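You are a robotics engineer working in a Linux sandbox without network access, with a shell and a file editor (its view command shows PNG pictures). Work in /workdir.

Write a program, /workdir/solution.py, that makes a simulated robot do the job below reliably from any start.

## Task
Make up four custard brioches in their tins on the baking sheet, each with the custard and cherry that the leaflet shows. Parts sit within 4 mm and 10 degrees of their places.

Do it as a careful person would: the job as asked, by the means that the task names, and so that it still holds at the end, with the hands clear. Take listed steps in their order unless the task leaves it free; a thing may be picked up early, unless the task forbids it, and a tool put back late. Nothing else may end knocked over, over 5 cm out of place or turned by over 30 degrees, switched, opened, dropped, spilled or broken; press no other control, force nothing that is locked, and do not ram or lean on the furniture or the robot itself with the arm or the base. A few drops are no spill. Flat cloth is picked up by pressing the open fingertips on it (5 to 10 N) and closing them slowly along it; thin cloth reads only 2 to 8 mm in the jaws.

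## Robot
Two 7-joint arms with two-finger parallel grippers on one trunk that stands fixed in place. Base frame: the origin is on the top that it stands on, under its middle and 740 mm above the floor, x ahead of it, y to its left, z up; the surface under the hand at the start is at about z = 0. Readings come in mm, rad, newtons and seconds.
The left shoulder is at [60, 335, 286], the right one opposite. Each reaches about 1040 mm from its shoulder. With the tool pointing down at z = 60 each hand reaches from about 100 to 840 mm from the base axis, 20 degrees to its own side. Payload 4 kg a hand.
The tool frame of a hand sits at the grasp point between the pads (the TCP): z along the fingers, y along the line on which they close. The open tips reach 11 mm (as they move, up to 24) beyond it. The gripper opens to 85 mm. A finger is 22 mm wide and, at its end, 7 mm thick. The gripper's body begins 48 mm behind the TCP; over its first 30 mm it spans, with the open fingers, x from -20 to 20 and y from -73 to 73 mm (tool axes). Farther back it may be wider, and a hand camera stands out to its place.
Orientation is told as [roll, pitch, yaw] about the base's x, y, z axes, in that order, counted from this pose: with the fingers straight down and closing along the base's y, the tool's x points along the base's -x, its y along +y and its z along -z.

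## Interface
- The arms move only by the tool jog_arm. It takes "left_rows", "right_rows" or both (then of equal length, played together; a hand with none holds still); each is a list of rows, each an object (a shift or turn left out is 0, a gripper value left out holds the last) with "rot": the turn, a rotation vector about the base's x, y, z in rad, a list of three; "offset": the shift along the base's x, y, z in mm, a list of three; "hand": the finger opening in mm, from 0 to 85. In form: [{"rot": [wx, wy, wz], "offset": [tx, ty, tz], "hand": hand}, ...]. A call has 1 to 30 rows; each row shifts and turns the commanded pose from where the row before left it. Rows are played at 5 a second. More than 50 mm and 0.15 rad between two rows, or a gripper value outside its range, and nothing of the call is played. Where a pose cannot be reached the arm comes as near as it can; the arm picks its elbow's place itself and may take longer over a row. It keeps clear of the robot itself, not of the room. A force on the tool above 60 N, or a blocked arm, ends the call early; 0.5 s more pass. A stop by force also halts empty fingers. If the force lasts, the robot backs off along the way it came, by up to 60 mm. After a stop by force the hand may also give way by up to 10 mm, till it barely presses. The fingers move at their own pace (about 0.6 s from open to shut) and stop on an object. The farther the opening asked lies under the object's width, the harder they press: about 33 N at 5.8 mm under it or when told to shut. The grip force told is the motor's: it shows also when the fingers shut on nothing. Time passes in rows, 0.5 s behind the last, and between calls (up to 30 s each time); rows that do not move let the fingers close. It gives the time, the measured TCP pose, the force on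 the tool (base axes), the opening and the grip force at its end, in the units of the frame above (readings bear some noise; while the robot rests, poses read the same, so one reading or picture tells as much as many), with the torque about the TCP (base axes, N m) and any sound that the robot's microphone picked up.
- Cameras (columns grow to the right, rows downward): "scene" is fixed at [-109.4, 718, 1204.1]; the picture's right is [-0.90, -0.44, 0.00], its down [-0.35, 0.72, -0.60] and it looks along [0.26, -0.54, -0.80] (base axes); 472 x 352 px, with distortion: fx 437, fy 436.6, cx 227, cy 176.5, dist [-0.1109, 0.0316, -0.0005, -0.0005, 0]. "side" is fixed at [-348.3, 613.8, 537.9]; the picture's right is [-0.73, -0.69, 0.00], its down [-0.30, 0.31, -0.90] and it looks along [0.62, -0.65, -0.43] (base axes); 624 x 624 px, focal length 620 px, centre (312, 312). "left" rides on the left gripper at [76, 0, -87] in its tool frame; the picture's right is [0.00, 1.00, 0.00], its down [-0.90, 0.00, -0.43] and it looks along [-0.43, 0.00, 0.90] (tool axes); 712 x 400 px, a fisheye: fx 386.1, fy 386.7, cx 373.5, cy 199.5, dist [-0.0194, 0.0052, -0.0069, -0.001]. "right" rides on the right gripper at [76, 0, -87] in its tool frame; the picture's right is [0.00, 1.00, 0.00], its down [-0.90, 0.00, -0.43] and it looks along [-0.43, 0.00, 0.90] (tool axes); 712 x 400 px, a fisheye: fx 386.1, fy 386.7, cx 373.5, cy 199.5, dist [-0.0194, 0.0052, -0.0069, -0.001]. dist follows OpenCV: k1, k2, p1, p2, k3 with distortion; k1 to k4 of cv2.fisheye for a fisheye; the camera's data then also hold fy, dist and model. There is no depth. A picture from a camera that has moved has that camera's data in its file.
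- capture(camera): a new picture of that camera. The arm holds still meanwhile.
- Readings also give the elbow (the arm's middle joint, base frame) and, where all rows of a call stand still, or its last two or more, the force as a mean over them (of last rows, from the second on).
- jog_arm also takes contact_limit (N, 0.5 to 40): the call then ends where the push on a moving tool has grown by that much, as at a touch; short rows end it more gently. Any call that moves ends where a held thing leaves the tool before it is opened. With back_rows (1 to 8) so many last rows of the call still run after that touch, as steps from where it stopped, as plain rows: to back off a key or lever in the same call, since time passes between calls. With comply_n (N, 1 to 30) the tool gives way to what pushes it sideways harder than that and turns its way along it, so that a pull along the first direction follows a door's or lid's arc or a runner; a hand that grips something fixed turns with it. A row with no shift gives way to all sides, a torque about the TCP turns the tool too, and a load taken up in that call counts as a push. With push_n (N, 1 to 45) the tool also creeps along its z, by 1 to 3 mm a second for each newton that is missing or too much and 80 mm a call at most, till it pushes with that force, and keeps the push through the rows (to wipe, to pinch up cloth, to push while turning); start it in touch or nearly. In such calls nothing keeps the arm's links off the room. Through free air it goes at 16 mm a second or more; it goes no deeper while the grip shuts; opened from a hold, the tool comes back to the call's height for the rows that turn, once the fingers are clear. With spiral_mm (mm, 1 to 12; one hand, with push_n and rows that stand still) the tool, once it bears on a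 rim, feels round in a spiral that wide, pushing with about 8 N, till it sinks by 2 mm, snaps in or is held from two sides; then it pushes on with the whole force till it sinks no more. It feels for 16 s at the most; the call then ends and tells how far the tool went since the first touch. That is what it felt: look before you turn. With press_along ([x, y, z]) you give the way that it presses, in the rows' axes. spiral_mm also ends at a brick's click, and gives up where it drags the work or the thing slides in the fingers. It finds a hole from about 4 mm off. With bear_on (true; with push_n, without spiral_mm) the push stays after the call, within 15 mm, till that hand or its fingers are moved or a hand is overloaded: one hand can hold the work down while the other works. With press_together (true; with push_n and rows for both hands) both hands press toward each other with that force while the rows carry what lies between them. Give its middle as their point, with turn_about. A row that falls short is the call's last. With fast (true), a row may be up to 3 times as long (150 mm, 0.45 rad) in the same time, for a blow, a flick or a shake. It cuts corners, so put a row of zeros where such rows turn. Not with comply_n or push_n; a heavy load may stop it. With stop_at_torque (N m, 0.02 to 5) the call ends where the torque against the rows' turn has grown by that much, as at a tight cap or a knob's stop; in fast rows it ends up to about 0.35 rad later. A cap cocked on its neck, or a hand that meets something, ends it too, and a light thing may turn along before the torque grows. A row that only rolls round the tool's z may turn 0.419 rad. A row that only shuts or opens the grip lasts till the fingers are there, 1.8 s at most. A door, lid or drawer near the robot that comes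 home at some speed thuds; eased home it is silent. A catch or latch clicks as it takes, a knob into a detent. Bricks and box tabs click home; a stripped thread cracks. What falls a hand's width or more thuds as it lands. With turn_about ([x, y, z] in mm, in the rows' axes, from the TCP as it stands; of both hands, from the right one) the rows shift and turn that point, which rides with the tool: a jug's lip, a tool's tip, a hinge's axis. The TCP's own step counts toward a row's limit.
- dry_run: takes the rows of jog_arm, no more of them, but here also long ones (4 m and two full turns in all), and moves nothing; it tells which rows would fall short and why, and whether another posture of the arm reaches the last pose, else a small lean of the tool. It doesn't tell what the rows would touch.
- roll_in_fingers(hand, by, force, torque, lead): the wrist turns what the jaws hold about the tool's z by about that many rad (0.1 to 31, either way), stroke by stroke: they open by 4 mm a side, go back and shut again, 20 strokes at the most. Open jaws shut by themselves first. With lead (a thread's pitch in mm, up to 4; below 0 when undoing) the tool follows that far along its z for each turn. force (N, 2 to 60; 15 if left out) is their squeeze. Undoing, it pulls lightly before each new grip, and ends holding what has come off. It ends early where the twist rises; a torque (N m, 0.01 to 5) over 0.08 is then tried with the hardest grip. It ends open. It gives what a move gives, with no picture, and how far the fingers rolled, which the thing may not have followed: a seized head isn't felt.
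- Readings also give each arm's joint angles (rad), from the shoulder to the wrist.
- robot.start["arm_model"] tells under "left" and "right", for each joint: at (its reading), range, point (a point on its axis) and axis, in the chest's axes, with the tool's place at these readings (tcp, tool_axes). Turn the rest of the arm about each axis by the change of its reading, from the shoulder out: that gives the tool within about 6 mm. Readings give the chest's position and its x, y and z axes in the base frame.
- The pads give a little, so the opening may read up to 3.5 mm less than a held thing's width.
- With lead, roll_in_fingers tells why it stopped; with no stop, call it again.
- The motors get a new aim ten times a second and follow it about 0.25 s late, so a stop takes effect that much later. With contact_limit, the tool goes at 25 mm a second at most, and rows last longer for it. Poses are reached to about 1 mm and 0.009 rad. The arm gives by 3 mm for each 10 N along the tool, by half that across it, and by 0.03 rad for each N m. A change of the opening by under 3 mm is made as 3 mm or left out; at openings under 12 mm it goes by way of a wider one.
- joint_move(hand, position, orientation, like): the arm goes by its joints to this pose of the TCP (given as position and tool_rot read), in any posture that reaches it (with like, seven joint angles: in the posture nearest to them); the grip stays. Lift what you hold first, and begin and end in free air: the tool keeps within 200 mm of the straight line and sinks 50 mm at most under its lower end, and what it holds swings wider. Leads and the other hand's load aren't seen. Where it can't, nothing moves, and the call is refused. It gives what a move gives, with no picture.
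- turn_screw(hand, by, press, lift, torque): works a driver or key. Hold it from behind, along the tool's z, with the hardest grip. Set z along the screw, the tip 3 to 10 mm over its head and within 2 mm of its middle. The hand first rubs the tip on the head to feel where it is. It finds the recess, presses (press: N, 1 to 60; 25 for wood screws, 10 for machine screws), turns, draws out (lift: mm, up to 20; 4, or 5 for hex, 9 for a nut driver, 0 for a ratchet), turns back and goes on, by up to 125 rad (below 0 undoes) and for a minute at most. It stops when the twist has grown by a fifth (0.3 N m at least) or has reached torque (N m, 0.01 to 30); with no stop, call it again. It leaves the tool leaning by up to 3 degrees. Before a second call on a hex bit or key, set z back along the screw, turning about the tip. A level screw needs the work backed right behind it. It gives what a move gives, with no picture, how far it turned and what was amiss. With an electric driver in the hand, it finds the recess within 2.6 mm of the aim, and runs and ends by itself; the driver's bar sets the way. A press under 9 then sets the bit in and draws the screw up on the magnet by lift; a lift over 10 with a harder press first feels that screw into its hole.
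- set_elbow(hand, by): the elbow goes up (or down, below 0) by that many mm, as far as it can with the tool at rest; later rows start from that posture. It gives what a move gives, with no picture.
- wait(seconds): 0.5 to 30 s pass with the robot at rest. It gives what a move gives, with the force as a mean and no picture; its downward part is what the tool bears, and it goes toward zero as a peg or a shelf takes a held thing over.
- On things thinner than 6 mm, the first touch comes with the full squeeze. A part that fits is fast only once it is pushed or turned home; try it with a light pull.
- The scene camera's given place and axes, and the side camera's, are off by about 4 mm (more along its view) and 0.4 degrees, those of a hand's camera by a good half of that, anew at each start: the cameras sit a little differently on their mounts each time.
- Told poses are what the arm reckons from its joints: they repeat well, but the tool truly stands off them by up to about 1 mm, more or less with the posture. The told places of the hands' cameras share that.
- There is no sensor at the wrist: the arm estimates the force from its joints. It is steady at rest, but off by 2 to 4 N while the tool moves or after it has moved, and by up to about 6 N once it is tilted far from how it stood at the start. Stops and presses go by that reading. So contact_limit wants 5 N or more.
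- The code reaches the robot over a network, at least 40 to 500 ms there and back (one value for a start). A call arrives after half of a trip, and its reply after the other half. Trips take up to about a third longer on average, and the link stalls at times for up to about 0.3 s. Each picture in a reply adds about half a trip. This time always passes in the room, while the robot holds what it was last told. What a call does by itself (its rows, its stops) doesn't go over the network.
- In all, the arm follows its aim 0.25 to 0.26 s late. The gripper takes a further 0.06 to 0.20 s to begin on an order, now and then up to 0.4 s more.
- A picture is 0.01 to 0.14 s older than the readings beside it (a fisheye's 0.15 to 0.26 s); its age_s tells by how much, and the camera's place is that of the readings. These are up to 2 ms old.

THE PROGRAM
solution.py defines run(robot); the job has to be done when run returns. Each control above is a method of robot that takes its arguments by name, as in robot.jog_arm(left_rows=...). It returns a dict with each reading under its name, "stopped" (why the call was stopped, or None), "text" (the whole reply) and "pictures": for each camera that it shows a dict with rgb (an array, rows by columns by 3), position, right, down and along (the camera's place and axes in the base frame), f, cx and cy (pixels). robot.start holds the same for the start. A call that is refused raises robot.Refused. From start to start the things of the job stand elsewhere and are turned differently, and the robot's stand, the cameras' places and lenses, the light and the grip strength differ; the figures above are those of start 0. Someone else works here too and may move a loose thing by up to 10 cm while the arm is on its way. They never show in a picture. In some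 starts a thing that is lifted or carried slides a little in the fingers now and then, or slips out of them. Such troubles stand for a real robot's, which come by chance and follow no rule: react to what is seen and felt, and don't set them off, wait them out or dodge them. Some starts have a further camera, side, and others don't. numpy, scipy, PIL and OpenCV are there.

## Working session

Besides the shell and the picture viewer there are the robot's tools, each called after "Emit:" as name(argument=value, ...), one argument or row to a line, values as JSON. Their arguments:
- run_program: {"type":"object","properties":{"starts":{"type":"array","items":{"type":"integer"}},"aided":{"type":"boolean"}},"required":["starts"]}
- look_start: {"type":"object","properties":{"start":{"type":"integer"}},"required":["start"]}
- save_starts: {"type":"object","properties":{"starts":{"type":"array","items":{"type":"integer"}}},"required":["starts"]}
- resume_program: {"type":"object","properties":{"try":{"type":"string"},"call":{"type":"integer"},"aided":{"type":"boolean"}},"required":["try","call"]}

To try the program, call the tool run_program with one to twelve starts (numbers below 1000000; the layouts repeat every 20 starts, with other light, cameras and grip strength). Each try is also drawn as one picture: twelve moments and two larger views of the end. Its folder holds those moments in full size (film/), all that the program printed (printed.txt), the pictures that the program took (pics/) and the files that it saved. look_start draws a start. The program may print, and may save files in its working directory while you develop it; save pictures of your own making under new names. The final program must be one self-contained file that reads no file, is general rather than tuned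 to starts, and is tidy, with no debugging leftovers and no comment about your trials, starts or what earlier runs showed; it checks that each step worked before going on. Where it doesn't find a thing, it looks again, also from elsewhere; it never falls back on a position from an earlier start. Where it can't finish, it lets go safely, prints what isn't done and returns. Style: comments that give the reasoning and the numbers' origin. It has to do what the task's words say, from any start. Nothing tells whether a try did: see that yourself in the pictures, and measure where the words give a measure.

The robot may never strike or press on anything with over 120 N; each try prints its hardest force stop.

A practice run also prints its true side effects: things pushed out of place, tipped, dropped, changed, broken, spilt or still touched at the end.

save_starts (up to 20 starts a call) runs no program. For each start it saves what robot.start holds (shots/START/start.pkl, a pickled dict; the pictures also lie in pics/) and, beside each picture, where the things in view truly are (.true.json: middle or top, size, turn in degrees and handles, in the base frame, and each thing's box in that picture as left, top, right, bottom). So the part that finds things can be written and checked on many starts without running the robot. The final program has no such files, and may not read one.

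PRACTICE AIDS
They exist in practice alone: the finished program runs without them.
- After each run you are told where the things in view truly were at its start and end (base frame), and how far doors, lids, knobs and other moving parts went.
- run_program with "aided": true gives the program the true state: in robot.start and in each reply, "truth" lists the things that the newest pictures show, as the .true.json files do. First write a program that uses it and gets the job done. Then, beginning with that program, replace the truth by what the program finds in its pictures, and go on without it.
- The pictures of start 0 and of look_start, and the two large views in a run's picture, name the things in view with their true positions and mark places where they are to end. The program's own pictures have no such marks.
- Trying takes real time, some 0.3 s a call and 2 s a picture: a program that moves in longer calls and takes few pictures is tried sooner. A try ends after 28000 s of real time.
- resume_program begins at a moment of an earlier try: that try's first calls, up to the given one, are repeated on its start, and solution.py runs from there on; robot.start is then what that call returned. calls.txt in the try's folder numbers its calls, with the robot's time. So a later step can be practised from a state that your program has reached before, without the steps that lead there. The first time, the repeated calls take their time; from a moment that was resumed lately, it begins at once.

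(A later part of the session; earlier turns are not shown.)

```bash
cd /workdir && cat src/e_arm.py src/f_plan.py
```

```text
# ---------------------------------------------------------------------------------------- the arms
#
# A pose is (x, y, z, yaw, pitch) of the TCP. With no roll the jaws always close along a level line,
# so whatever they hold can be tipped by the pitch alone. Pitch above 0 brings the camera uppermost.

WRIST, UPPER_ARM, FOREARM = 309.5, 420.8, 314.3  # from robot.start["arm_model"]


class Setback(Exception):
    """A step has not worked; the job takes stock and tries again."""


def attitude(pose):
    c, s, cp, sp = np.cos(pose[3]), np.sin(pose[3]), np.cos(pose[4]), np.sin(pose[4])
    return np.array([[c * cp, -s, c * sp], [s * cp, c, s * sp], [-sp, 0, cp]]) @ DOWN_AXES


def pose_with(local, point, yaw, pitch):
    """The pose that puts this point of the tool frame at that point of the room."""
    pose = np.array([0, 0, 0, yaw, pitch], float)
    pose[:3] = point - attitude(pose) @ local
    return pose


def shifted(pose, by):
    return pose + [*by, 0, 0]


def with_height(pose, z):
    return np.array([*pose[:2], z, *pose[3:]])


def apart(a, b, any_turn=False):
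    """The distance between two poses, with 0.01 rad counting as 1 mm."""
    yaw = wrap(a[3] - b[3]) if any_turn else a[3] - b[3]
    return np.linalg.norm([*(a - b)[:3], 100 * yaw, 100 * (a[4] - b[4])])


def spaced(poses, step):
    """The line through these poses in rows of at most `step` mm and 0.13 rad, the first left out."""
    rows = []
    for a, b in zip(poses, poses[1:]):
        count = int(np.ceil(max(np.linalg.norm((b - a)[:3]) / step, np.linalg.norm((b - a)[3:]) / 0.13, 1)))
        rows += list(np.linspace(a, b, count + 1)[1:])
    return rows


class Arm:
    def __init__(self, robot, readings, name):
        self.robot, self.readings, self.name = robot, readings, name
        self.side = 1 if name == "left" else -1
        self.shoulder = SHOULDER * [1, self.side, 1]
        self.rest = np.array([340, 570 * self.side, 200, 0.5 * self.side, 0])  # out of the other's way
        self.lens = Lens(np.zeros(6), np.zeros(2))
        self.yaw = 0.0  # the yaw last asked for: readings alone don't tell a half turn from its opposite

    def reading(self, what):
        return np.array(self.readings[f"{self.name}_{what}"], float)

    @property
    def axes(self):
        return Rotation.from_euler("xyz", self.reading("tool_rot")).as_matrix() @ DOWN_AXES

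    @property
    def pose(self):
        axes = self.axes
        yaw = self.yaw + wrap(heading_of(axes[:, 1]) - np.pi / 2 - self.yaw)
        return np.array([*self.reading("position"), yaw, np.arctan2(axes[2, 0], -axes[2, 2])])

    @property
    def opening(self):
        return float(np.clip(self.reading("grip_width"), 0, 85))

    @property
    def resting(self):
        return np.linalg.norm((self.pose - self.rest)[:3]) < 30

    @property
    def elbow_out(self):
        """The posture that `reaches` describes: upper arm leaning forward, elbow to the outside."""
        joints = self.reading("joint angles")
        return joints[1] > 0.1 and joints[2] < 0.2

    def wrist(self, pose):
        return pose[:3] - WRIST * attitude(pose)[:, 2] - self.shoulder

    def reaches(self, pose):
        """A quick estimate, to sort out poses before dry_run is asked."""
        wrist = self.wrist(pose)
        span = np.linalg.norm(wrist)
        if not 252 < span < 708:  # the elbow's range, with a little to spare
            return False
        # Were the upper arm to pass the vertical, the shoulder would spin round onto its stop.
        rise = np.arcsin(wrist[2] / span) + np.arccos((UPPER_ARM ** 2 + span ** 2 - FOREARM ** 2) / (2 * UPPER_ARM * span))
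        # The last joint leaves about 1 rad of turn inward from the arm's heading and 5 outward.
        return rise < 1.48 and -1.0 < self.side * (pose[3] - heading_of(wrist)) < 5.0

    def strain(self, pose):
        """A cost for being near the ends of the elbow's and the last joint's ranges."""
        wrist = self.wrist(pose)
        twist = self.side * (pose[3] - heading_of(wrist))
        return ramp(abs(np.linalg.norm(wrist) - 480), 160, 230) + 0.06 * (twist - 0.6) ** 2 + ramp(twist, -0.3, -1.0)

    def across(self, start, goal):
        """Poses from one to the other. The wrist goes straight, but bends out round the shoulder."""
        a, b = self.wrist(start)[:2], self.wrist(goal)[:2]
        nearest = min(np.linalg.norm(a), np.linalg.norm(b), 320)
        count = int(max(np.linalg.norm(b - a) / 16, np.linalg.norm((goal - start)[:3]) / 16,
                        np.linalg.norm((goal - start)[3:]) / 0.06)) + 2
        poses = np.linspace(start, goal, count)
        for pose, wrist in zip(poses, np.linspace(a, b, count)):
            pose[:2] += wrist * max(1, nearest / np.linalg.norm(wrist)) - self.wrist(pose)[:2]
        return poses

    def rows(self, poses):
        """Rows count from the pose as read, so that what was missed before is made up."""
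        rows, at, axes = [], self.reading("position"), self.axes
        for pose in poses:
            turned = attitude(pose)
            rows.append({"offset": (pose[:3] - at).tolist(),
                         "rot": Rotation.from_matrix(turned @ axes.T).as_rotvec().tolist()})
            at, axes = pose[:3], turned
        return rows

    def jog(self, rows, **options):
        self.readings.update(self.robot.jog_arm(**{f"{self.name}_rows": rows}, **options))
        return self.readings["stopped"]

    def can_follow(self, *legs):
        """Ask the robot, with the 30 rows that it takes spread over these lists of poses."""
        some = [leg[k] for leg in legs
                for k in np.unique(np.linspace(len(leg) - 1, 0, 30 // len(legs)).round().astype(int))]
        try:
            return "fall short" not in self.robot.dry_run(**{f"{self.name}_rows": self.rows(some)})["text"]
        except self.robot.Refused:
            return False

    def follow(self, poses, step=40, opening=None, **options):
        """Go through these poses and come to rest. Tells whether the last one was reached."""
        ahead, false_alarms = spaced([self.pose, *poses, poses[-1]], step), 0
        while ahead:
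            now = ahead[:26]
            rows = self.rows(spaced([self.pose, now[0]], step + 8) + now[1:])[:30]
            if opening is not None:
                rows[0]["hand"] = float(opening)
            stopped = self.jog(rows, **options)
            if stopped:
                now = now[:1 + np.argmin([apart(self.pose, pose, any_turn=True) for pose in now])]
            self.yaw, ahead = now[-1][3], ahead[len(now):]
            if stopped:
                # So light a grip is now and then taken for none, while the thing is still there.
                false_alarms += 1
                if "left the tool" not in stopped or false_alarms > 5 or not self.feels_load():
                    return False
                ahead = ahead or [poses[-1]]
            elif apart(self.pose, now[-1]) > 12:
                return False
        return True

    def trim(self, pose):
        """Take out the last millimetre that a long move leaves."""
        for _ in range(2):
            if np.linalg.norm((self.pose - pose)[:3]) > 0.4:
                self.follow([pose])

    def set_opening(self, opening):
        self.jog([{"hand": float(opening)}, {}])

    def firmness(self):
        """The grip force as a mean of four readings; on soft things single ones scatter by 0.35 N."""
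        forces = [self.reading("grip_force")]
        while len(forces) < 4:
            self.readings.update(self.robot.wait(seconds=0.5))
            forces.append(self.reading("grip_force"))
        return np.mean(forces)

    def feels_load(self):
        """Empty jaws read 0.1 N on average and 0.3 N at most."""
        return self.reading("grip_force") > 0.45 or self.firmness() > 0.22

    def pinch(self, kind):
        """Close a little farther each time till the grip will carry this kind of part. Tells whether it does."""
        for extra in (0.0, 0.2, 0.4, 0.7, 1.2, 1.8, 2.5, 3.2):
            self.set_opening(kind.squeeze - extra)
            if self.firmness() >= kind.firm:
                return True
            self.set_opening(kind.squeeze + 6)  # the gripper makes no changes under 3 mm
        return False

    def look(self):
        picture = self.robot.capture(camera=self.name)["pictures"][self.name]
        return View(picture, self.reading("position"), self.axes, self.opening, self.lens)

    def turn_elbow_out(self):
        """From the resting pose, which is well clear of everything, change to the usual posture."""
        like = [-1.5, 0.8, -1.3, 2.0, 0.8, 1.2, 2.1]  # the joints at the resting pose in that posture
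        try:
            self.readings.update(self.robot.joint_move(hand=self.name, position=self.rest[:3].tolist(),
                                                       orientation=[0.0, 0.0, float(self.rest[3])], like=like))
            self.yaw = self.rest[3]
        except self.robot.Refused:
            pass  # the other postures work too, with less reach


# ---------------------------------------------------------------------------------------- planning

TRAVEL_FLOOR = 62.0  # nothing of the hand or its load travels lower: 10 over the tallest loose part
MOST_PITCH = 0.95  # beyond this the hand's body comes down on the board


@dataclass
class Stance:
    """An arm's pose at a part that it takes or leaves."""
    arm: Arm
    pose: np.ndarray
    opening: float  # with which the fingers come or go
    load: Part  # the part, in the tool frame
    cost: float


def best_first(stances, examine, patience):
    """Stances, cheapest first. `examine` adds to a cost or rejects; it is run on as few as possible."""
    queue = [(stance.cost, k, False, stance) for k, stance in enumerate(stances)]
    heapq.heapify(queue)
    while queue:
        _, k, examined, stance = heapq.heappop(queue)
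        if examined:
            yield stance
        elif patience > 0:
            patience -= 1
            stance = examine(stance)
            if stance:
                heapq.heappush(queue, (stance.cost, k, True, stance))


def pitch_cost(pitch):
    return (pitch / (0.5 if pitch > 0 else 0.42)) ** 2  # pitched below 0, the camera hangs low


def leaving_pitches(load, seating):
    """The pitches at which a held part may be let go, each with its cost."""
    kind = load.kind
    tilts = [(0.0, 0.0)]
    if not seating:
        # If one turn of the wrist can't stand it up, it is laid on its side in the open, at a high
        # cost. From just past level (1.65 rad) every part still falls onto its side.
        others = (kind.rights / 2, 0.3), (kind.rights, 1.2), (kind.lying, 10.0), (1.65, 11.0)
        tilts += [(sign * tilt, cost) for tilt, cost in others for sign in (-1, 1)]
    elif abs(load.axis[1]) > 0.12:  # it leans toward one pad, which no pitch makes up for
        return []
    pitches = [(wrap(np.arctan2(load.axis[0], -load.axis[2]) + tilt), cost) for tilt, cost in tilts]
    return [(pitch, cost + pitch_cost(pitch)) for pitch, cost in pitches if abs(pitch) < MOST_PITCH]


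class Planner:
    """Finds grips, releases, viewpoints and routes that have room and are within reach."""

    def __init__(self, scene, arms):
        self.scene, self.arms = scene, arms

    @staticmethod
    def bulk(pose, opening, load=None):
        """Points all over the hand, at one opening or several, and its load; and the extra room of each."""
        points, extra = hand_cloud(*np.unique(np.round(opening)))
        if load:
            points, extra = np.vstack([points, load.cloud()]), np.append(extra, np.zeros(len(load.kind.cloud)))
        return pose[:3] + points @ attitude(pose).T, extra

    def room(self, pose, opening, load=None, ignore=()):
        return self.scene.gap(*self.bulk(pose, opening, load), ignore)

    def aloft(self, pose, opening, load=None, room=3.0):
        """The pose raised to where the hand could sink by 10 mm and still have this room, or None."""
        points, extra = self.bulk(pose, opening, load)
        least = max(TRAVEL_FLOOR - np.min(points[:, 2] - extra), 0)
        ignore = [self.scene.held]
        for rise in least + np.arange(0, 130, 6):
            if self.scene.gap(points + (rise - 10) * UP, extra, ignore) > room:
                return shifted(pose, rise * UP)
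        return None

    def route(self, arm, start, goal, opening, load=None):
        """Poses from above the start to above the goal, as low as is safe; None if there is no way."""
        # Where turning on the way would swing the hand into something, it turns over the board's middle.
        middle = [self.scene.board.centre[0], (start[1] + goal[1]) / 2, max(start[2], goal[2])]
        for stations in ([start, goal], [start, np.append(middle, start[3:]), np.append(middle, goal[3:]), goal]):
            poses = []
            for pose in np.vstack([arm.across(a, b) for a, b in zip(stations, stations[1:])]):
                # Start and goal may be tight; away from them more room is asked for, as corners get cut.
                room = np.clip(0.2 * min(apart(pose, start), apart(pose, goal)), 2, 8)
                poses.append(self.aloft(pose, opening, load, room))
                if poses[-1] is None:
                    break
            else:
                poses = np.array(poses)
                poses[:, 2] = maximum_filter1d(poses[:, 2], 5)  # it climbs before it comes to a thing
                if all(arm.reaches(pose) for pose in poses[1:]):
                    return [*poses[:-1:2], poses[-1]]
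        return None

    def settle(self, stance, part, rises):
        """The stance, raised by the least of `rises` that frees the fingers, if the way up from it is clear."""
        def free(rise):
            return all(self.room(shifted(stance.pose, rise * UP), opening, ignore=[part]) > 1.2
                       for opening in (stance.load.kind.squeeze, stance.opening))

        if not free(rises[-1]):
            return None
        rise = next(filter(free, rises[:-1]), rises[-1])
        column = [shifted(stance.pose, (rise + height) * UP) for height in (9, 20, 35, 55)]
        room = min(self.room(above, stance.opening) for above in column)
        if room < 3 or not stance.arm.reaches(column[-1]):
            return None
        return replace(stance, pose=shifted(stance.pose, rise * UP),
                       cost=stance.cost + 0.1 * (rise - rises[0]) + (max(10 - room, 0) / 5) ** 2)

    @staticmethod
    def openings(kind):
        """Open jaws leave 13 mm a side if they can, else 6; each with its cost."""
        return [(min(2 * (kind.radius + spare), 85), cost) for spare, cost in ((13, 0.0), (6, 0.3))]

    def grips(self, part, place, seating, busy):
        """Ways to take a part, best first, each good for seating it at `place` or else for putting it aside."""
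        kind = part.kind
        # A tilted part can only be righted by jaws that close square to its tilt.
        tilted = kind is not CHERRY and np.hypot(*part.axis[:2]) > 0.08
        yaws = heading_of(part.axis) + np.arange(-2, 3) * np.pi if tilted else np.arange(-24, 25) * np.pi / 12
        # Where on the pads it is pinched: across them, up from their tips, and what that costs.
        pinches = [(0, kind.bite, 0.2), (0, kind.bite - 1.5, 0.8), (0, kind.bite - 3, 2.0)]
        if not seating:
            pinches += [(0, kind.bite + 3, 0.0), (-6, kind.bite, 1.5), (6, kind.bite, 1.5)]
        stances = []
        for yaw, pitch, (across, bite, shallow) in itertools.product(yaws, np.arange(-6, 7) * 0.15, pinches):
            pose = pose_with([across, 0, tip_reach(kind.squeeze) - bite], part.centre + kind.girth * part.axis, yaw, pitch)
            arms = [arm for arm in self.arms if arm.reaches(pose)]
            load = arms and part.in_frame(pose[:3], attitude(pose))
            ahead = [cost for _, cost in leaving_pitches(load, seating)] if arms else []
            for arm, (opening, narrow) in itertools.product(arms, self.openings(kind) if ahead else []):
                # Stay with the arm at work, and near its present turn, unless there is a reason not to.
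                change = 0.03 * abs(yaw - arm.pose[3]) if arm is busy else 0.3
                stances.append(Stance(arm, pose, opening, load,
                                      pitch_cost(pitch) + min(ahead) + arm.strain(pose) + shallow + narrow + change))
        spots = [] if seating else self.spots(part, place)

        def examine(grip):
            grip = self.settle(grip, part, [0.0])
            release = grip and next(self.releases(grip, place if seating else None, spots, part), None)
            foreseen = release and min(cost for _, cost in leaving_pitches(grip.load, seating))
            return release and replace(grip, cost=grip.cost + release.cost - foreseen)

        return best_first(stances, examine, 400)

    def releases(self, grip, place, spots, part=None):
        """Ways to let go of what this grip holds, best first: at `place` if given, else on one of the spots."""
        arm, load, kind = grip.arm, grip.load, grip.load.kind
        stances = []
        for (pitch, leaning), yaw in itertools.product(leaving_pitches(load, bool(place)), np.arange(-12, 13) * np.pi / 6):
            depth = kind.depth(attitude([0, 0, 0, yaw, pitch]) @ load.axis)
            for centre, remote in [(place.centre, 0.0)] if place else [(s + depth * UP, c) for s, c in spots]:
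                pose = pose_with(load.centre, centre, yaw, pitch)
                if arm.reaches(pose):
                    cost = leaning + remote + arm.strain(pose) + 0.1 * abs(yaw - grip.pose[3])
                    stances += [Stance(arm, pose, opening, load, cost + narrow) for opening, narrow in self.openings(kind)]
        # Half a millimetre keeps it from being pressed down; a drop of up to 4 mm does it no harm.
        return best_first(stances, lambda stance: self.settle(stance, part, np.arange(0.5, 4.1, 0.5)), 40)

    def spots(self, part, place):
        """Free spots on the board from which one arm could take this part on to its place, with costs."""
        board, radius = self.scene.board, part.kind.radius
        grid = itertools.product(*(np.arange(55 - half, half - 55, 15) for half in board.half), [BOARD_TOP])
        points = board.centre + np.array(list(grid)) @ board.axes.T
        free = np.min([self.scene.sheet.outside(points)] + [np.linalg.norm((points - p.centre)[:, :2], axis=1) - p.kind.radius
                                                             for p in self.scene.loose if p is not part], axis=0) - radius
        costs = np.linalg.norm(points - part.centre, axis=1) / 400 + ramp(free, 60, 20)

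        def handy(arm, point):
            return 300 < np.linalg.norm(arm.wrist(np.array([*point[:2], 60, 0, 0]))) < 690

        spots = []
        for k in np.argsort(costs):
            if (len(spots) < 10 and free[k] > 20 and all(np.linalg.norm(points[k] - s) > 50 for s, _ in spots)
                    and any(handy(arm, points[k]) and handy(arm, place.centre) for arm in self.arms)):
                spots.append((points[k], costs[k]))
        return spots

    def viewpoints(self, point, distance, aside, busy):
        """Poses that show this point in mid-picture, or from `aside` mm to its side; best first."""
        aim = CAMERA_AT + distance * CAMERA_ALONG + [0, aside, 0]
        stances = []
        for arm, yaw, pitch in itertools.product(self.arms, np.arange(-8, 9) * np.pi / 8, (0.0, 0.2, 0.4, 0.6, 0.8)):
            pose = pose_with(aim, point, yaw, pitch)
            if arm.reaches(pose):
                change = 0.3 * abs(yaw - arm.pose[3]) if arm is busy else 1.0
                stances.append(Stance(arm, pose, 85.0, None, arm.strain(pose) + 2 * abs(pitch - 0.2) + change))

        def examine(stance):
            pose = self.aloft(stance.pose, stance.opening, room=8.0)
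            if pose is None or not stance.arm.reaches(pose):
                return None
            return replace(stance, pose=pose, cost=stance.cost + (pose[2] - stance.pose[2]) / 40)

        return best_first(stances, examine, 40)
```

```bash
cd /workdir && cat src/g_job.py src/x_log.py src/x_trace.py
```

```text
# ----------------------------------------------------------------------------------------- the job

# Rows of survey poses for the left hand (x, z, pitch, the y's); the right hand keeps 630 mm to its
# right. From each the camera sees about 350 x 500 mm of the table, so together they overlap on all
# that the arms can reach. The second set is for another try from elsewhere.
SURVEYS = [[(442, 227, 0.25, (50, 260, 470)), (271, 219, 0.445, (470, 260, 50))],
           [(410, 190, 0.2, (10, 160, 400, 600)), (300, 190, 0.55, (600, 400, 160, 10))]]
TOUCH = 7.0  # N: the least that ends a descent without the force reading's drift doing so
TRIES = 8  # moves spent on one part before it is given up


class Job:
    def __init__(self, robot):
        self.robot, self.readings = robot, dict(robot.start)
        self.arms = [Arm(robot, self.readings, name) for name in ("left", "right")]
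        self.arm = self.arms[0]  # the one at work; the other one rests
        self.scene = Scene()
        self.planner = Planner(self.scene, self.arms)
        self.grip = None  # the stance in which the held part was taken, with that part as it now sits
        self.surveys = itertools.cycle(SURVEYS)

    # ---- moving

    @property
    def load(self):
        return self.grip and self.grip.load

    def move(self, poses, **options):
        arrived = self.arm.follow(poses, **options)
        if self.grip and not self.arm.feels_load() and not self.measure_load(self.look()):
            self.let_go()
            raise Setback("the part has slipped out of the fingers")
        return arrived

    def rise(self):
        above = self.planner.aloft(self.arm.pose, self.arm.opening, self.load, room=2.0)
        above = shifted(self.arm.pose, 50 * UP) if above is None else above
        if apart(above, self.arm.pose) > 2:
            self.move([above], step=15)

    def route(self, goal, opening=None):
        """The fingers change to `opening` on the way, and they reach farther the more they are shut."""
        arm = self.arm
        return self.planner.route(arm, arm.pose, goal, [arm.opening, opening or arm.opening], self.load)

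    def travel(self, goal, opening=None):
        """Go to a pose above `goal`: first straight up, then across."""
        arm = self.arm
        route = self.route(goal, opening)
        if route is None:
            raise Setback("there is no clear way")
        if route[0][2] > arm.pose[2] + 2:
            self.move(route[:1], step=15)
        if not self.move(route[1:], opening=opening):
            raise Setback("the arm didn't get there")

    def park(self):
        arm = self.arm
        if not arm.resting:
            try:
                self.travel(arm.rest, 85.0)
            except Setback:  # high up and over the board's middle, any turn is free
                high = np.array([330, arm.pose[1], 220, *arm.pose[3:]])
                arm.follow([shifted(arm.pose, 60 * UP), high, arm.rest], opening=85.0)
        if not arm.elbow_out:
            arm.turn_elbow_out()

    def choose(self, stances):
        """The first of these stances that the robot confirms it can get to; its arm takes over the work."""
        for stance in itertools.islice(stances, 12):
            if stance.arm is not self.arm:
                self.park()
                self.arm = stance.arm
            route = self.route(stance.pose, None if self.grip else stance.opening)
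            if route and self.arm.can_follow(route + [stance.pose]):
                return stance
        return None

    # ---- looking

    def look(self):
        view = self.arm.look()
        self.scene.held = self.load and self.load.out_of_frame(view.tool_at, view.tool_axes)
        return view

    def look_around(self, point, distance=190):
        """Views of this point from three places side by side, as far as they can be reached."""
        views = []
        for aside in (-70, 0, 70):
            stance = self.choose(self.planner.viewpoints(point, distance, aside, self.arm))
            if stance:
                self.travel(stance.pose, stance.opening)
                views.append(self.look())
        if not views:
            raise Setback("there is nowhere to look from")
        return views

    def sweep(self, left, right):
        """Move both hands at once, high over the table."""
        count = max(len(spaced([arm.pose, goal], 45)) for arm, goal in zip(self.arms, (left, right)))
        rows = {}
        for arm, goal in zip(self.arms, (left, right)):
            rows[f"{arm.name}_rows"] = arm.rows([*np.linspace(arm.pose, goal, count + 1)[1:], goal])
            rows[f"{arm.name}_rows"][0]["hand"] = 85.0
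            arm.yaw = goal[3]
        self.readings.update(self.robot.jog_arm(**rows))

    def survey(self):
        """Picture the whole table with both cameras and find everything on it. Tells whether it could."""
        views = {arm: [] for arm in self.arms}
        for x, z, pitch, ys in next(self.surveys):
            for y in ys:
                self.sweep(np.array([x, y, z, 0, pitch]), np.array([x, y - 630, z, 0, pitch]))
                for arm in self.arms:
                    views[arm].append(arm.look())
        self.sweep(*(arm.rest for arm in self.arms))
        for arm, own in views.items():
            if not arm.lens.mount.any():
                arm.lens = calibrate(own)
                for view in own:
                    view.correct(arm.lens)
        views = sum(views.values(), [])
        if not self.scene.find_furniture(views):
            return False
        self.scene.loose = []
        self.scene.search(views, self.scene.board.centre, np.inf)
        return True

    def check_sheet(self):
        """Look the sheet over, and take out of the stacks what isn't in its place. Tells whether all was."""
        scene = self.scene
        views = self.look_around(scene.sheet.centre + 40 * UP, 240)
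        if scene.refit_sheet(views, (5, 3, 2, 1.5)) < FOUND:
            self.park()
            self.survey()
            views = self.look_around(scene.sheet.centre + 40 * UP, 240)
        count = sum(map(len, scene.stacks))
        for k, stack in enumerate(scene.stacks):
            if stack and not scene.check_top(k, views):
                close = self.look_around(stack[-1].centre)
                while stack and not scene.check_top(k, close):
                    stack.pop()
        scene.refresh(views, scene.sheet.centre, 200)
        return count == sum(map(len, scene.stacks))

    def examine(self, part):
        """Work out from close by just how a part lies."""
        views = self.look_around(part.centre)
        self.scene.refresh(views, part.centre, 80)
        found = part in self.scene.loose and self.scene.identify(part.colour, part.centre, views, [part])
        if found and found.score > part.score - 0.03:
            part.take_over(found)
        part.tell_ends(views)

    def measure_load(self, view):
        """Follow any slide in the fingers, and tell whether the part is still there."""
        load, guess = self.load, self.scene.held
        seen = self.scene.fit(guess, [view], near(guess, 4, 0.25), (7, 5, 4, 3, 2, 1.5, 1.5, 1), [guess])
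        if seen.score < FOUND:
            return False
        seen = seen.in_frame(view.tool_at, view.tool_axes)
        # A sighting errs by about 1 mm and 0.05 rad, so it counts fully only from three times that.
        slide, lean = (seen.centre - load.centre) * [1, 0, 1], seen.axis - load.axis
        load.centre = load.centre + slide * ramp(np.linalg.norm(slide), 1.0, 3.0)
        if load.kind is not CHERRY:  # a ball's lean doesn't show
            load.axis = unit(load.axis + lean * ramp(np.linalg.norm(lean), 0.07, 0.17))
        self.scene.held = load.out_of_frame(view.tool_at, view.tool_axes)
        return True

    # ---- taking and leaving

    def take(self, part, place, seating):
        """Grip a loose part and lift it. Tells whether it is held so that it can go straight to its place."""
        scene, examined, seen = self.scene, False, False
        for _ in range(5):
            if not part.stands and not examined:
                self.examine(part)
                examined, seen = True, False
            if part not in scene.loose:
                raise Setback(f"the {part} isn't where it was")
            grip = self.choose(self.planner.grips(part, place, True, self.arm)) if seating and part.stands else None
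            direct = grip is not None
            grip = grip or self.choose(self.planner.grips(part, place, False, self.arm))
            if grip is None:
                raise Setback(f"there is no way to grip the {part}")
            # What the camera saw from within this distance is as good as what it would see from there.
            if seen and apart(self.arm.pose, with_height(grip.pose, self.arm.pose[2])) < 25:
                self.travel(grip.pose, grip.opening)
                self.close_on(part, grip)
                return direct
            self.travel(grip.pose, grip.opening)
            view = self.look()
            scene.refresh([view], part.centre, 80)
            if not examined:
                part.tell_ends([view])
            seen = True
        raise Setback(f"the {part} looks different each time")

    def close_on(self, part, grip):
        arm = self.arm
        if not arm.follow([grip.pose], step=10, contact_limit=TOUCH):
            raise Setback(f"the fingers met something beside the {part}")
        arm.trim(grip.pose)
        if not arm.pinch(part.kind):
            arm.set_opening(grip.opening)
            raise Setback(f"the fingers didn't get hold of the {part}")
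        self.scene.loose.remove(part)
        load = part.in_frame(arm.reading("position"), arm.axes)
        load.centre[1] = 0.0  # the jaws have centred it
        self.grip = replace(grip, load=load)
        self.rise()

    def let_go(self):
        self.grip = self.scene.held = None

    def releases(self, k, seating):
        scene, load = self.scene, self.load
        place = scene.place(k, load.colour)
        if not seating:
            taken = load.out_of_frame(self.grip.pose[:3], attitude(self.grip.pose))
            return self.planner.releases(self.grip, None, self.planner.spots(taken, place))
        if scene.stacks[k]:
            # Aim at the hollow as it is, but up to 1 mm toward the ring, so that offsets don't add up.
            off = (scene.stacks[k][-1].centre - place.centre) * [1, 1, 0]
            place.centre += off - unit(off) * min(np.linalg.norm(off), 1.0)
        return self.planner.releases(self.grip, place, [])

    def leave(self, k, seating):
        """Set the held part into its seat on ring k, or else on a free spot. Tells whether it was seated."""
        scene, arm, looked_at = self.scene, self.arm, None
        for _ in range(5):
            release = self.choose(self.releases(k, True)) if seating else None
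            seating = release is not None
            release = release or self.choose(self.releases(k, False))
            if release is None:
                raise Setback(f"there is nowhere to put the {self.load}")
            part = self.load.out_of_frame(release.pose[:3], attitude(release.pose))
            if looked_at is not None and np.linalg.norm(part.centre - looked_at) < 25:
                self.set_down(release)
                break
            # From 40 mm past it, the camera looks steeply down on the place, clear of what is held.
            above = self.planner.aloft(release.pose, arm.opening, self.load)
            past = shifted(release.pose if above is None else above, 40 * level(release.pose[3]))
            route = self.route(past)
            self.travel(past if route and arm.can_follow(route) else release.pose)
            view, looked_at = self.look(), part.centre
            self.measure_load(view)
            if seating:
                on_sheet = scene.refit_sheet([view], (4, 3, 2, 1.5)) > FOUND
                if not (scene.check_top(k, [view]) if scene.stacks[k] else on_sheet):
                    raise Setback(f"the seat for the {self.load} isn't as it was")
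            else:
                scene.refresh([view], part.centre, 80)
        else:
            raise Setback(f"the place for the {self.load} looks different each time")
        if seating:
            scene.stacks[k].append(scene.place(k, part.colour))
        else:
            kind = part.kind
            tilt = 0.0 if part.tilt < kind.rights + 0.1 or kind is CHERRY else kind.lying
            axis = np.cos(tilt) * UP + np.sin(tilt) * level(heading_of(part.axis))
            scene.loose.append(part.moved([*part.centre[:2], BOARD_TOP + kind.depth(axis)], axis))
        self.rise()
        if seating and not scene.check_top(k, [self.look()]):
            raise Setback(f"the {part} doesn't sit right")
        return seating

    def set_down(self, release):
        self.travel(release.pose)
        self.arm.trim(with_height(release.pose, self.arm.pose[2]))
        if self.move([release.pose], step=10, contact_limit=TOUCH):
            self.arm.trim(release.pose)
        elif apart(self.arm.pose, release.pose) > 4:  # nearer than that, it has only met its seat early
            raise Setback(f"the {self.load} met something on its way down")
        self.arm.set_opening(release.opening)
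        self.let_go()

    # ---- the order of work

    def advance(self, k):
        """One move toward the next part on ring k: seat it, stand it up, or clear a stray off the sheet."""
        scene = self.scene
        colour = RECIPES[k][len(scene.stacks[k])]
        place = scene.place(k, colour)
        strays = [p for p in scene.loose if scene.sheet.outside(p.centre) < 0]
        parts = strays or [p for p in scene.loose if p.colour == colour]
        if not parts:
            self.park()
            self.survey()
            return
        # Those that stand go first, which leaves more room for standing the others up.
        part = min(parts, key=lambda p: (p.colour == colour, p.score < PLAIN[p.colour] - 0.1, not p.stands,
                                         np.linalg.norm(p.centre - place.centre)))
        self.leave(k, self.take(part, place, part.colour == colour and len(strays) < 2))

    def recover(self, k):
        """After a setback: free the hand, then see how things stand where it happened."""
        scene = self.scene
        self.rise()
        point = self.arm.pose[:3] * [1, 1, 0] + 25 * UP
        if self.grip:
            self.leave(k, False)
        if scene.sheet.outside(point) > 40:
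            scene.refresh(self.look_around(point, 230), point, 200)
        if scene.sheet.outside(point) <= 40 or not scene.complete:
            self.check_sheet()
        if not scene.complete:  # what has gone astray may be in the way anywhere
            self.park()
            self.survey()

    def work(self):
        for self.arm in self.arms:
            if not self.arm.elbow_out:
                self.arm.follow([self.arm.rest])
                self.arm.turn_elbow_out()
        if not any(self.survey() for _ in range(3)):
            return
        stacks, tries, troubled = self.scene.stacks, dict.fromkeys(itertools.product(range(4), repeat=2), 0), False
        for _ in range(4 * len(tries) + 2 * TRIES):
            # The leaflet's order: all tins, all dough, all custard, all cherries, each the silver ones first.
            due = [(layer, k) for (layer, k), count in tries.items() if len(stacks[k]) == layer and count < TRIES]
            try:
                if troubled:
                    self.recover(due[0][1] if due else 0)
                elif not due:
                    if self.check_sheet():
                        return
                else:
                    tries[due[0]] += 1
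                    if not self.arm.elbow_out:
                        self.park()
                    self.advance(due[0][1])
                troubled = False
            except Setback as setback:
                print(f"Taking stock: {setback}.")
                troubled = bool(self.grip) or not troubled

    def finish(self):
        """Leave nothing in the fingers, take the hands away and tell what is missing."""
        if self.grip:
            self.arm.follow([shifted(self.arm.pose, -(self.arm.pose[2] - 10) * UP)], step=10, contact_limit=TOUCH)
            self.arm.set_opening(self.grip.opening)
            self.let_go()
        if self.scene.sheet:
            self.park()
        lacking = [f"{Part(colour, UP, UP)} on ring {k + 1}"
                   for k, (recipe, stack) in enumerate(zip(RECIPES, self.scene.stacks)) for colour in recipe[len(stack):]]
        print("Not done: " + ", ".join(lacking) + "." if lacking else "All four brioches are made up.")


def run(robot):
    job = Job(robot)
    try:
        job.work()
    except robot.Refused as refusal:
        print(f"The robot refused a call: {refusal}")
    finally:
        job.finish()


# ======================= dev only =======================
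import pickle, time, traceback
LOGF=open('log.txt','w')
def log(*a):
    print(*a,file=LOGF); LOGF.flush()
def rr(v,n=1): return np.round(np.array(v,float),n).tolist()
class Proxy:
    def __init__(s,robot):
        s.r=robot; s.start=robot.start; s.Refused=robot.Refused; s.last=dict(robot.start); s.log=[]; s.truth=robot.start.get('truth'); s.n=0; s.tag=''
    def __getattr__(s,name):
        f=getattr(s.r,name)
        def g(**k):
            s.n+=1
            try: r=f(**k)
            except s.Refused as e:
                log('   REFUSED',name,e); raise
            if name=='capture':
                h=k['camera'];p=r['pictures'][h]; s.truth=r.get('truth')
                s.log.append({'cam':h,'tag':s.tag,'n':s.n,'pic':{a:v for a,v in p.items() if a!='rgb'},'r':{a:v for a,v in s.last.items() if a not in('pictures','text','truth','arm_model')},'truth':r.get('truth'),'pose':np.zeros(5)})
                pickle.dump(s.log,open('log.pkl','wb'))
            elif name=='dry_run':
                if 'fall short' in r['text']: log('   #%d dry:'%s.n,r['text'][:200])
            else:
                s.last.update(r)
                extra=[l for l in r['text'].split('\n') if 'sound' in l.lower() or 'heard' in l.lower() or 'short' in l.lower()]
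                if r['stopped'] or extra: log('   #%d %s STOP'%(s.n,name),r['stopped'],extra)
            return r
        return g

_run=run
_P=None
def _fmt(x):
    if isinstance(x,Part): return '%s@%s t%d az%d s%.2f'%(x,rr(x.centre),np.degrees(x.tilt),np.degrees(heading_of(x.axis)),x.score)
    if isinstance(x,Stance): return '%s %s o%d c%.1f'%(x.arm.name,rr(x.pose,2),x.opening,x.cost)
    if isinstance(x,np.ndarray): return str(rr(x,2))
    if isinstance(x,(list,tuple)): return '[%d]'%len(x)
    if isinstance(x,float): return '%.2f'%x
    if isinstance(x,(View,)) or hasattr(x,'__next__'): return ''
    return str(x)
_depth=[0]
def _trace(cls,name,after=None,enter=True,tag=False):
    f=getattr(cls,name)
    def g(self,*a,**k):
        if enter: log(' '*_depth[0]+'#%d t%.0f %s'%(_P.n,_P.last['time_s'],name),*[_fmt(x) for x in a])
        old=_P.tag
        if tag: _P.tag=name
        _depth[0]+=1
        try: r=f(self,*a,**k)
        except Setback as e:
            if not getattr(e,'logged',0): log(' '*_depth[0]+'!! SETBACK',e); e.logged=1
            raise
        finally: _depth[0]-=1; _P.tag=old
        if after: log(' '*_depth[0]+' %s ->'%name,after(self,r,*a))
        return r
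    setattr(cls,name,g)
def _true(p):
    T=[t for t in (_P.truth or []) if p.kind.name.split()[0] in t['name'] and (p.kind is DOUGH or p.colour in t['name'])]
    if not T: return ''
    t=min(T,key=lambda t:np.linalg.norm(np.array(t['centre'])-p.centre))
    return ' [true err %s tilt %d]'%(rr(p.centre-t['centre']),t['tilt'])
for _n in('advance','recover','check_sheet','park','leave','finish'): _trace(Job,_n,tag=True)
_trace(Job,'survey',lambda s,r:str(r)+''.join('\n      '+_fmt(p) for p in s.scene.loose),tag=True)
_trace(Job,'take',tag=True)
_trace(Job,'examine',lambda s,r,p:_fmt(p)+_true(p),tag=True)
_trace(Arm,'firmness',lambda s,r:'w%.1f f%.2f'%(s.opening,r),enter=False)
_trace(Job,'close_on',lambda s,r,p,g:'w%.1f f%.1f'%(s.arm.opening,s.arm.reading('grip_force')),tag=True)
_trace(Job,'set_down',lambda s,r,g:'miss %s'%rr(s.arm.pose-g.pose,2),tag=True)
def _inhand(s,v):
    p=s.scene.held
    T=[t for t in (_P.truth or []) if p.kind.name.split()[0] in t['name'] and (p.kind is DOUGH or p.colour in t['name'])]
    if not T: return ''
    t=min(T,key=lambda t:np.linalg.norm(np.array(t['centre'])-p.centre))
    return ' TRUE %s tilt %d vs %d'%(rr((t['centre']-v.tool_at)@v.tool_axes),t['tilt'],np.degrees(p.tilt))
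_trace(Job,'measure_load',lambda s,r,v:'load %s %s seen %s s%.2f w%.1f f%.1f'%(rr(s.load.centre),rr(s.load.axis,2),rr((_fits[-1].centre-v.tool_at)@v.tool_axes),_fits[-1].score,s.arm.opening,s.arm.reading('grip_force'))+_inhand(s,v),enter=False)
_trace(Scene,'refresh',lambda s,r,v,pt,rad:'; '.join(_fmt(p)+_true(p) for p in s.loose if np.linalg.norm((p.centre-pt)[:2])<rad)+' lacking '+str({c:s.lacking(c) for c in KINDS if s.lacking(c)}),enter=False)
_trace(Scene,'refit_sheet',lambda s,r,*a:'%.2f %s %.1f'%(r,rr(s.sheet.centre[:2]),np.degrees(s.sheet.heading)),enter=False)
_fits=[]
_fit=Scene.fit
def _fit2(s,*a,**k):
    r=_fit(s,*a,**k); _fits.append(r); del _fits[:-2]; return r
Scene.fit=_fit2
_trace(Scene,'check_top',lambda s,r,k,v:'%s %s n%d off %s s%.2f tilt %.1f s%.2f'%(r,_fits[0],len(v),rr((_fits[0].centre-s.ring(k))[:2]),_fits[0].score,np.degrees(_fits[1].tilt),_fits[1].score)+_true(_fits[0]),enter=False)
_trace(Part,'dimple',lambda s,r,v:'%s %.2f'%(s,r),enter=False)
def run(robot):
    global _P
    _P=Proxy(robot)
    try: _run(_P)
    except BaseException:
        log(traceback.format_exc()); raise
    finally:
        log('END calls',_P.n,'pics',len(_P.log),'time',_P.last['time_s'],'cpu',time.process_time())
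```

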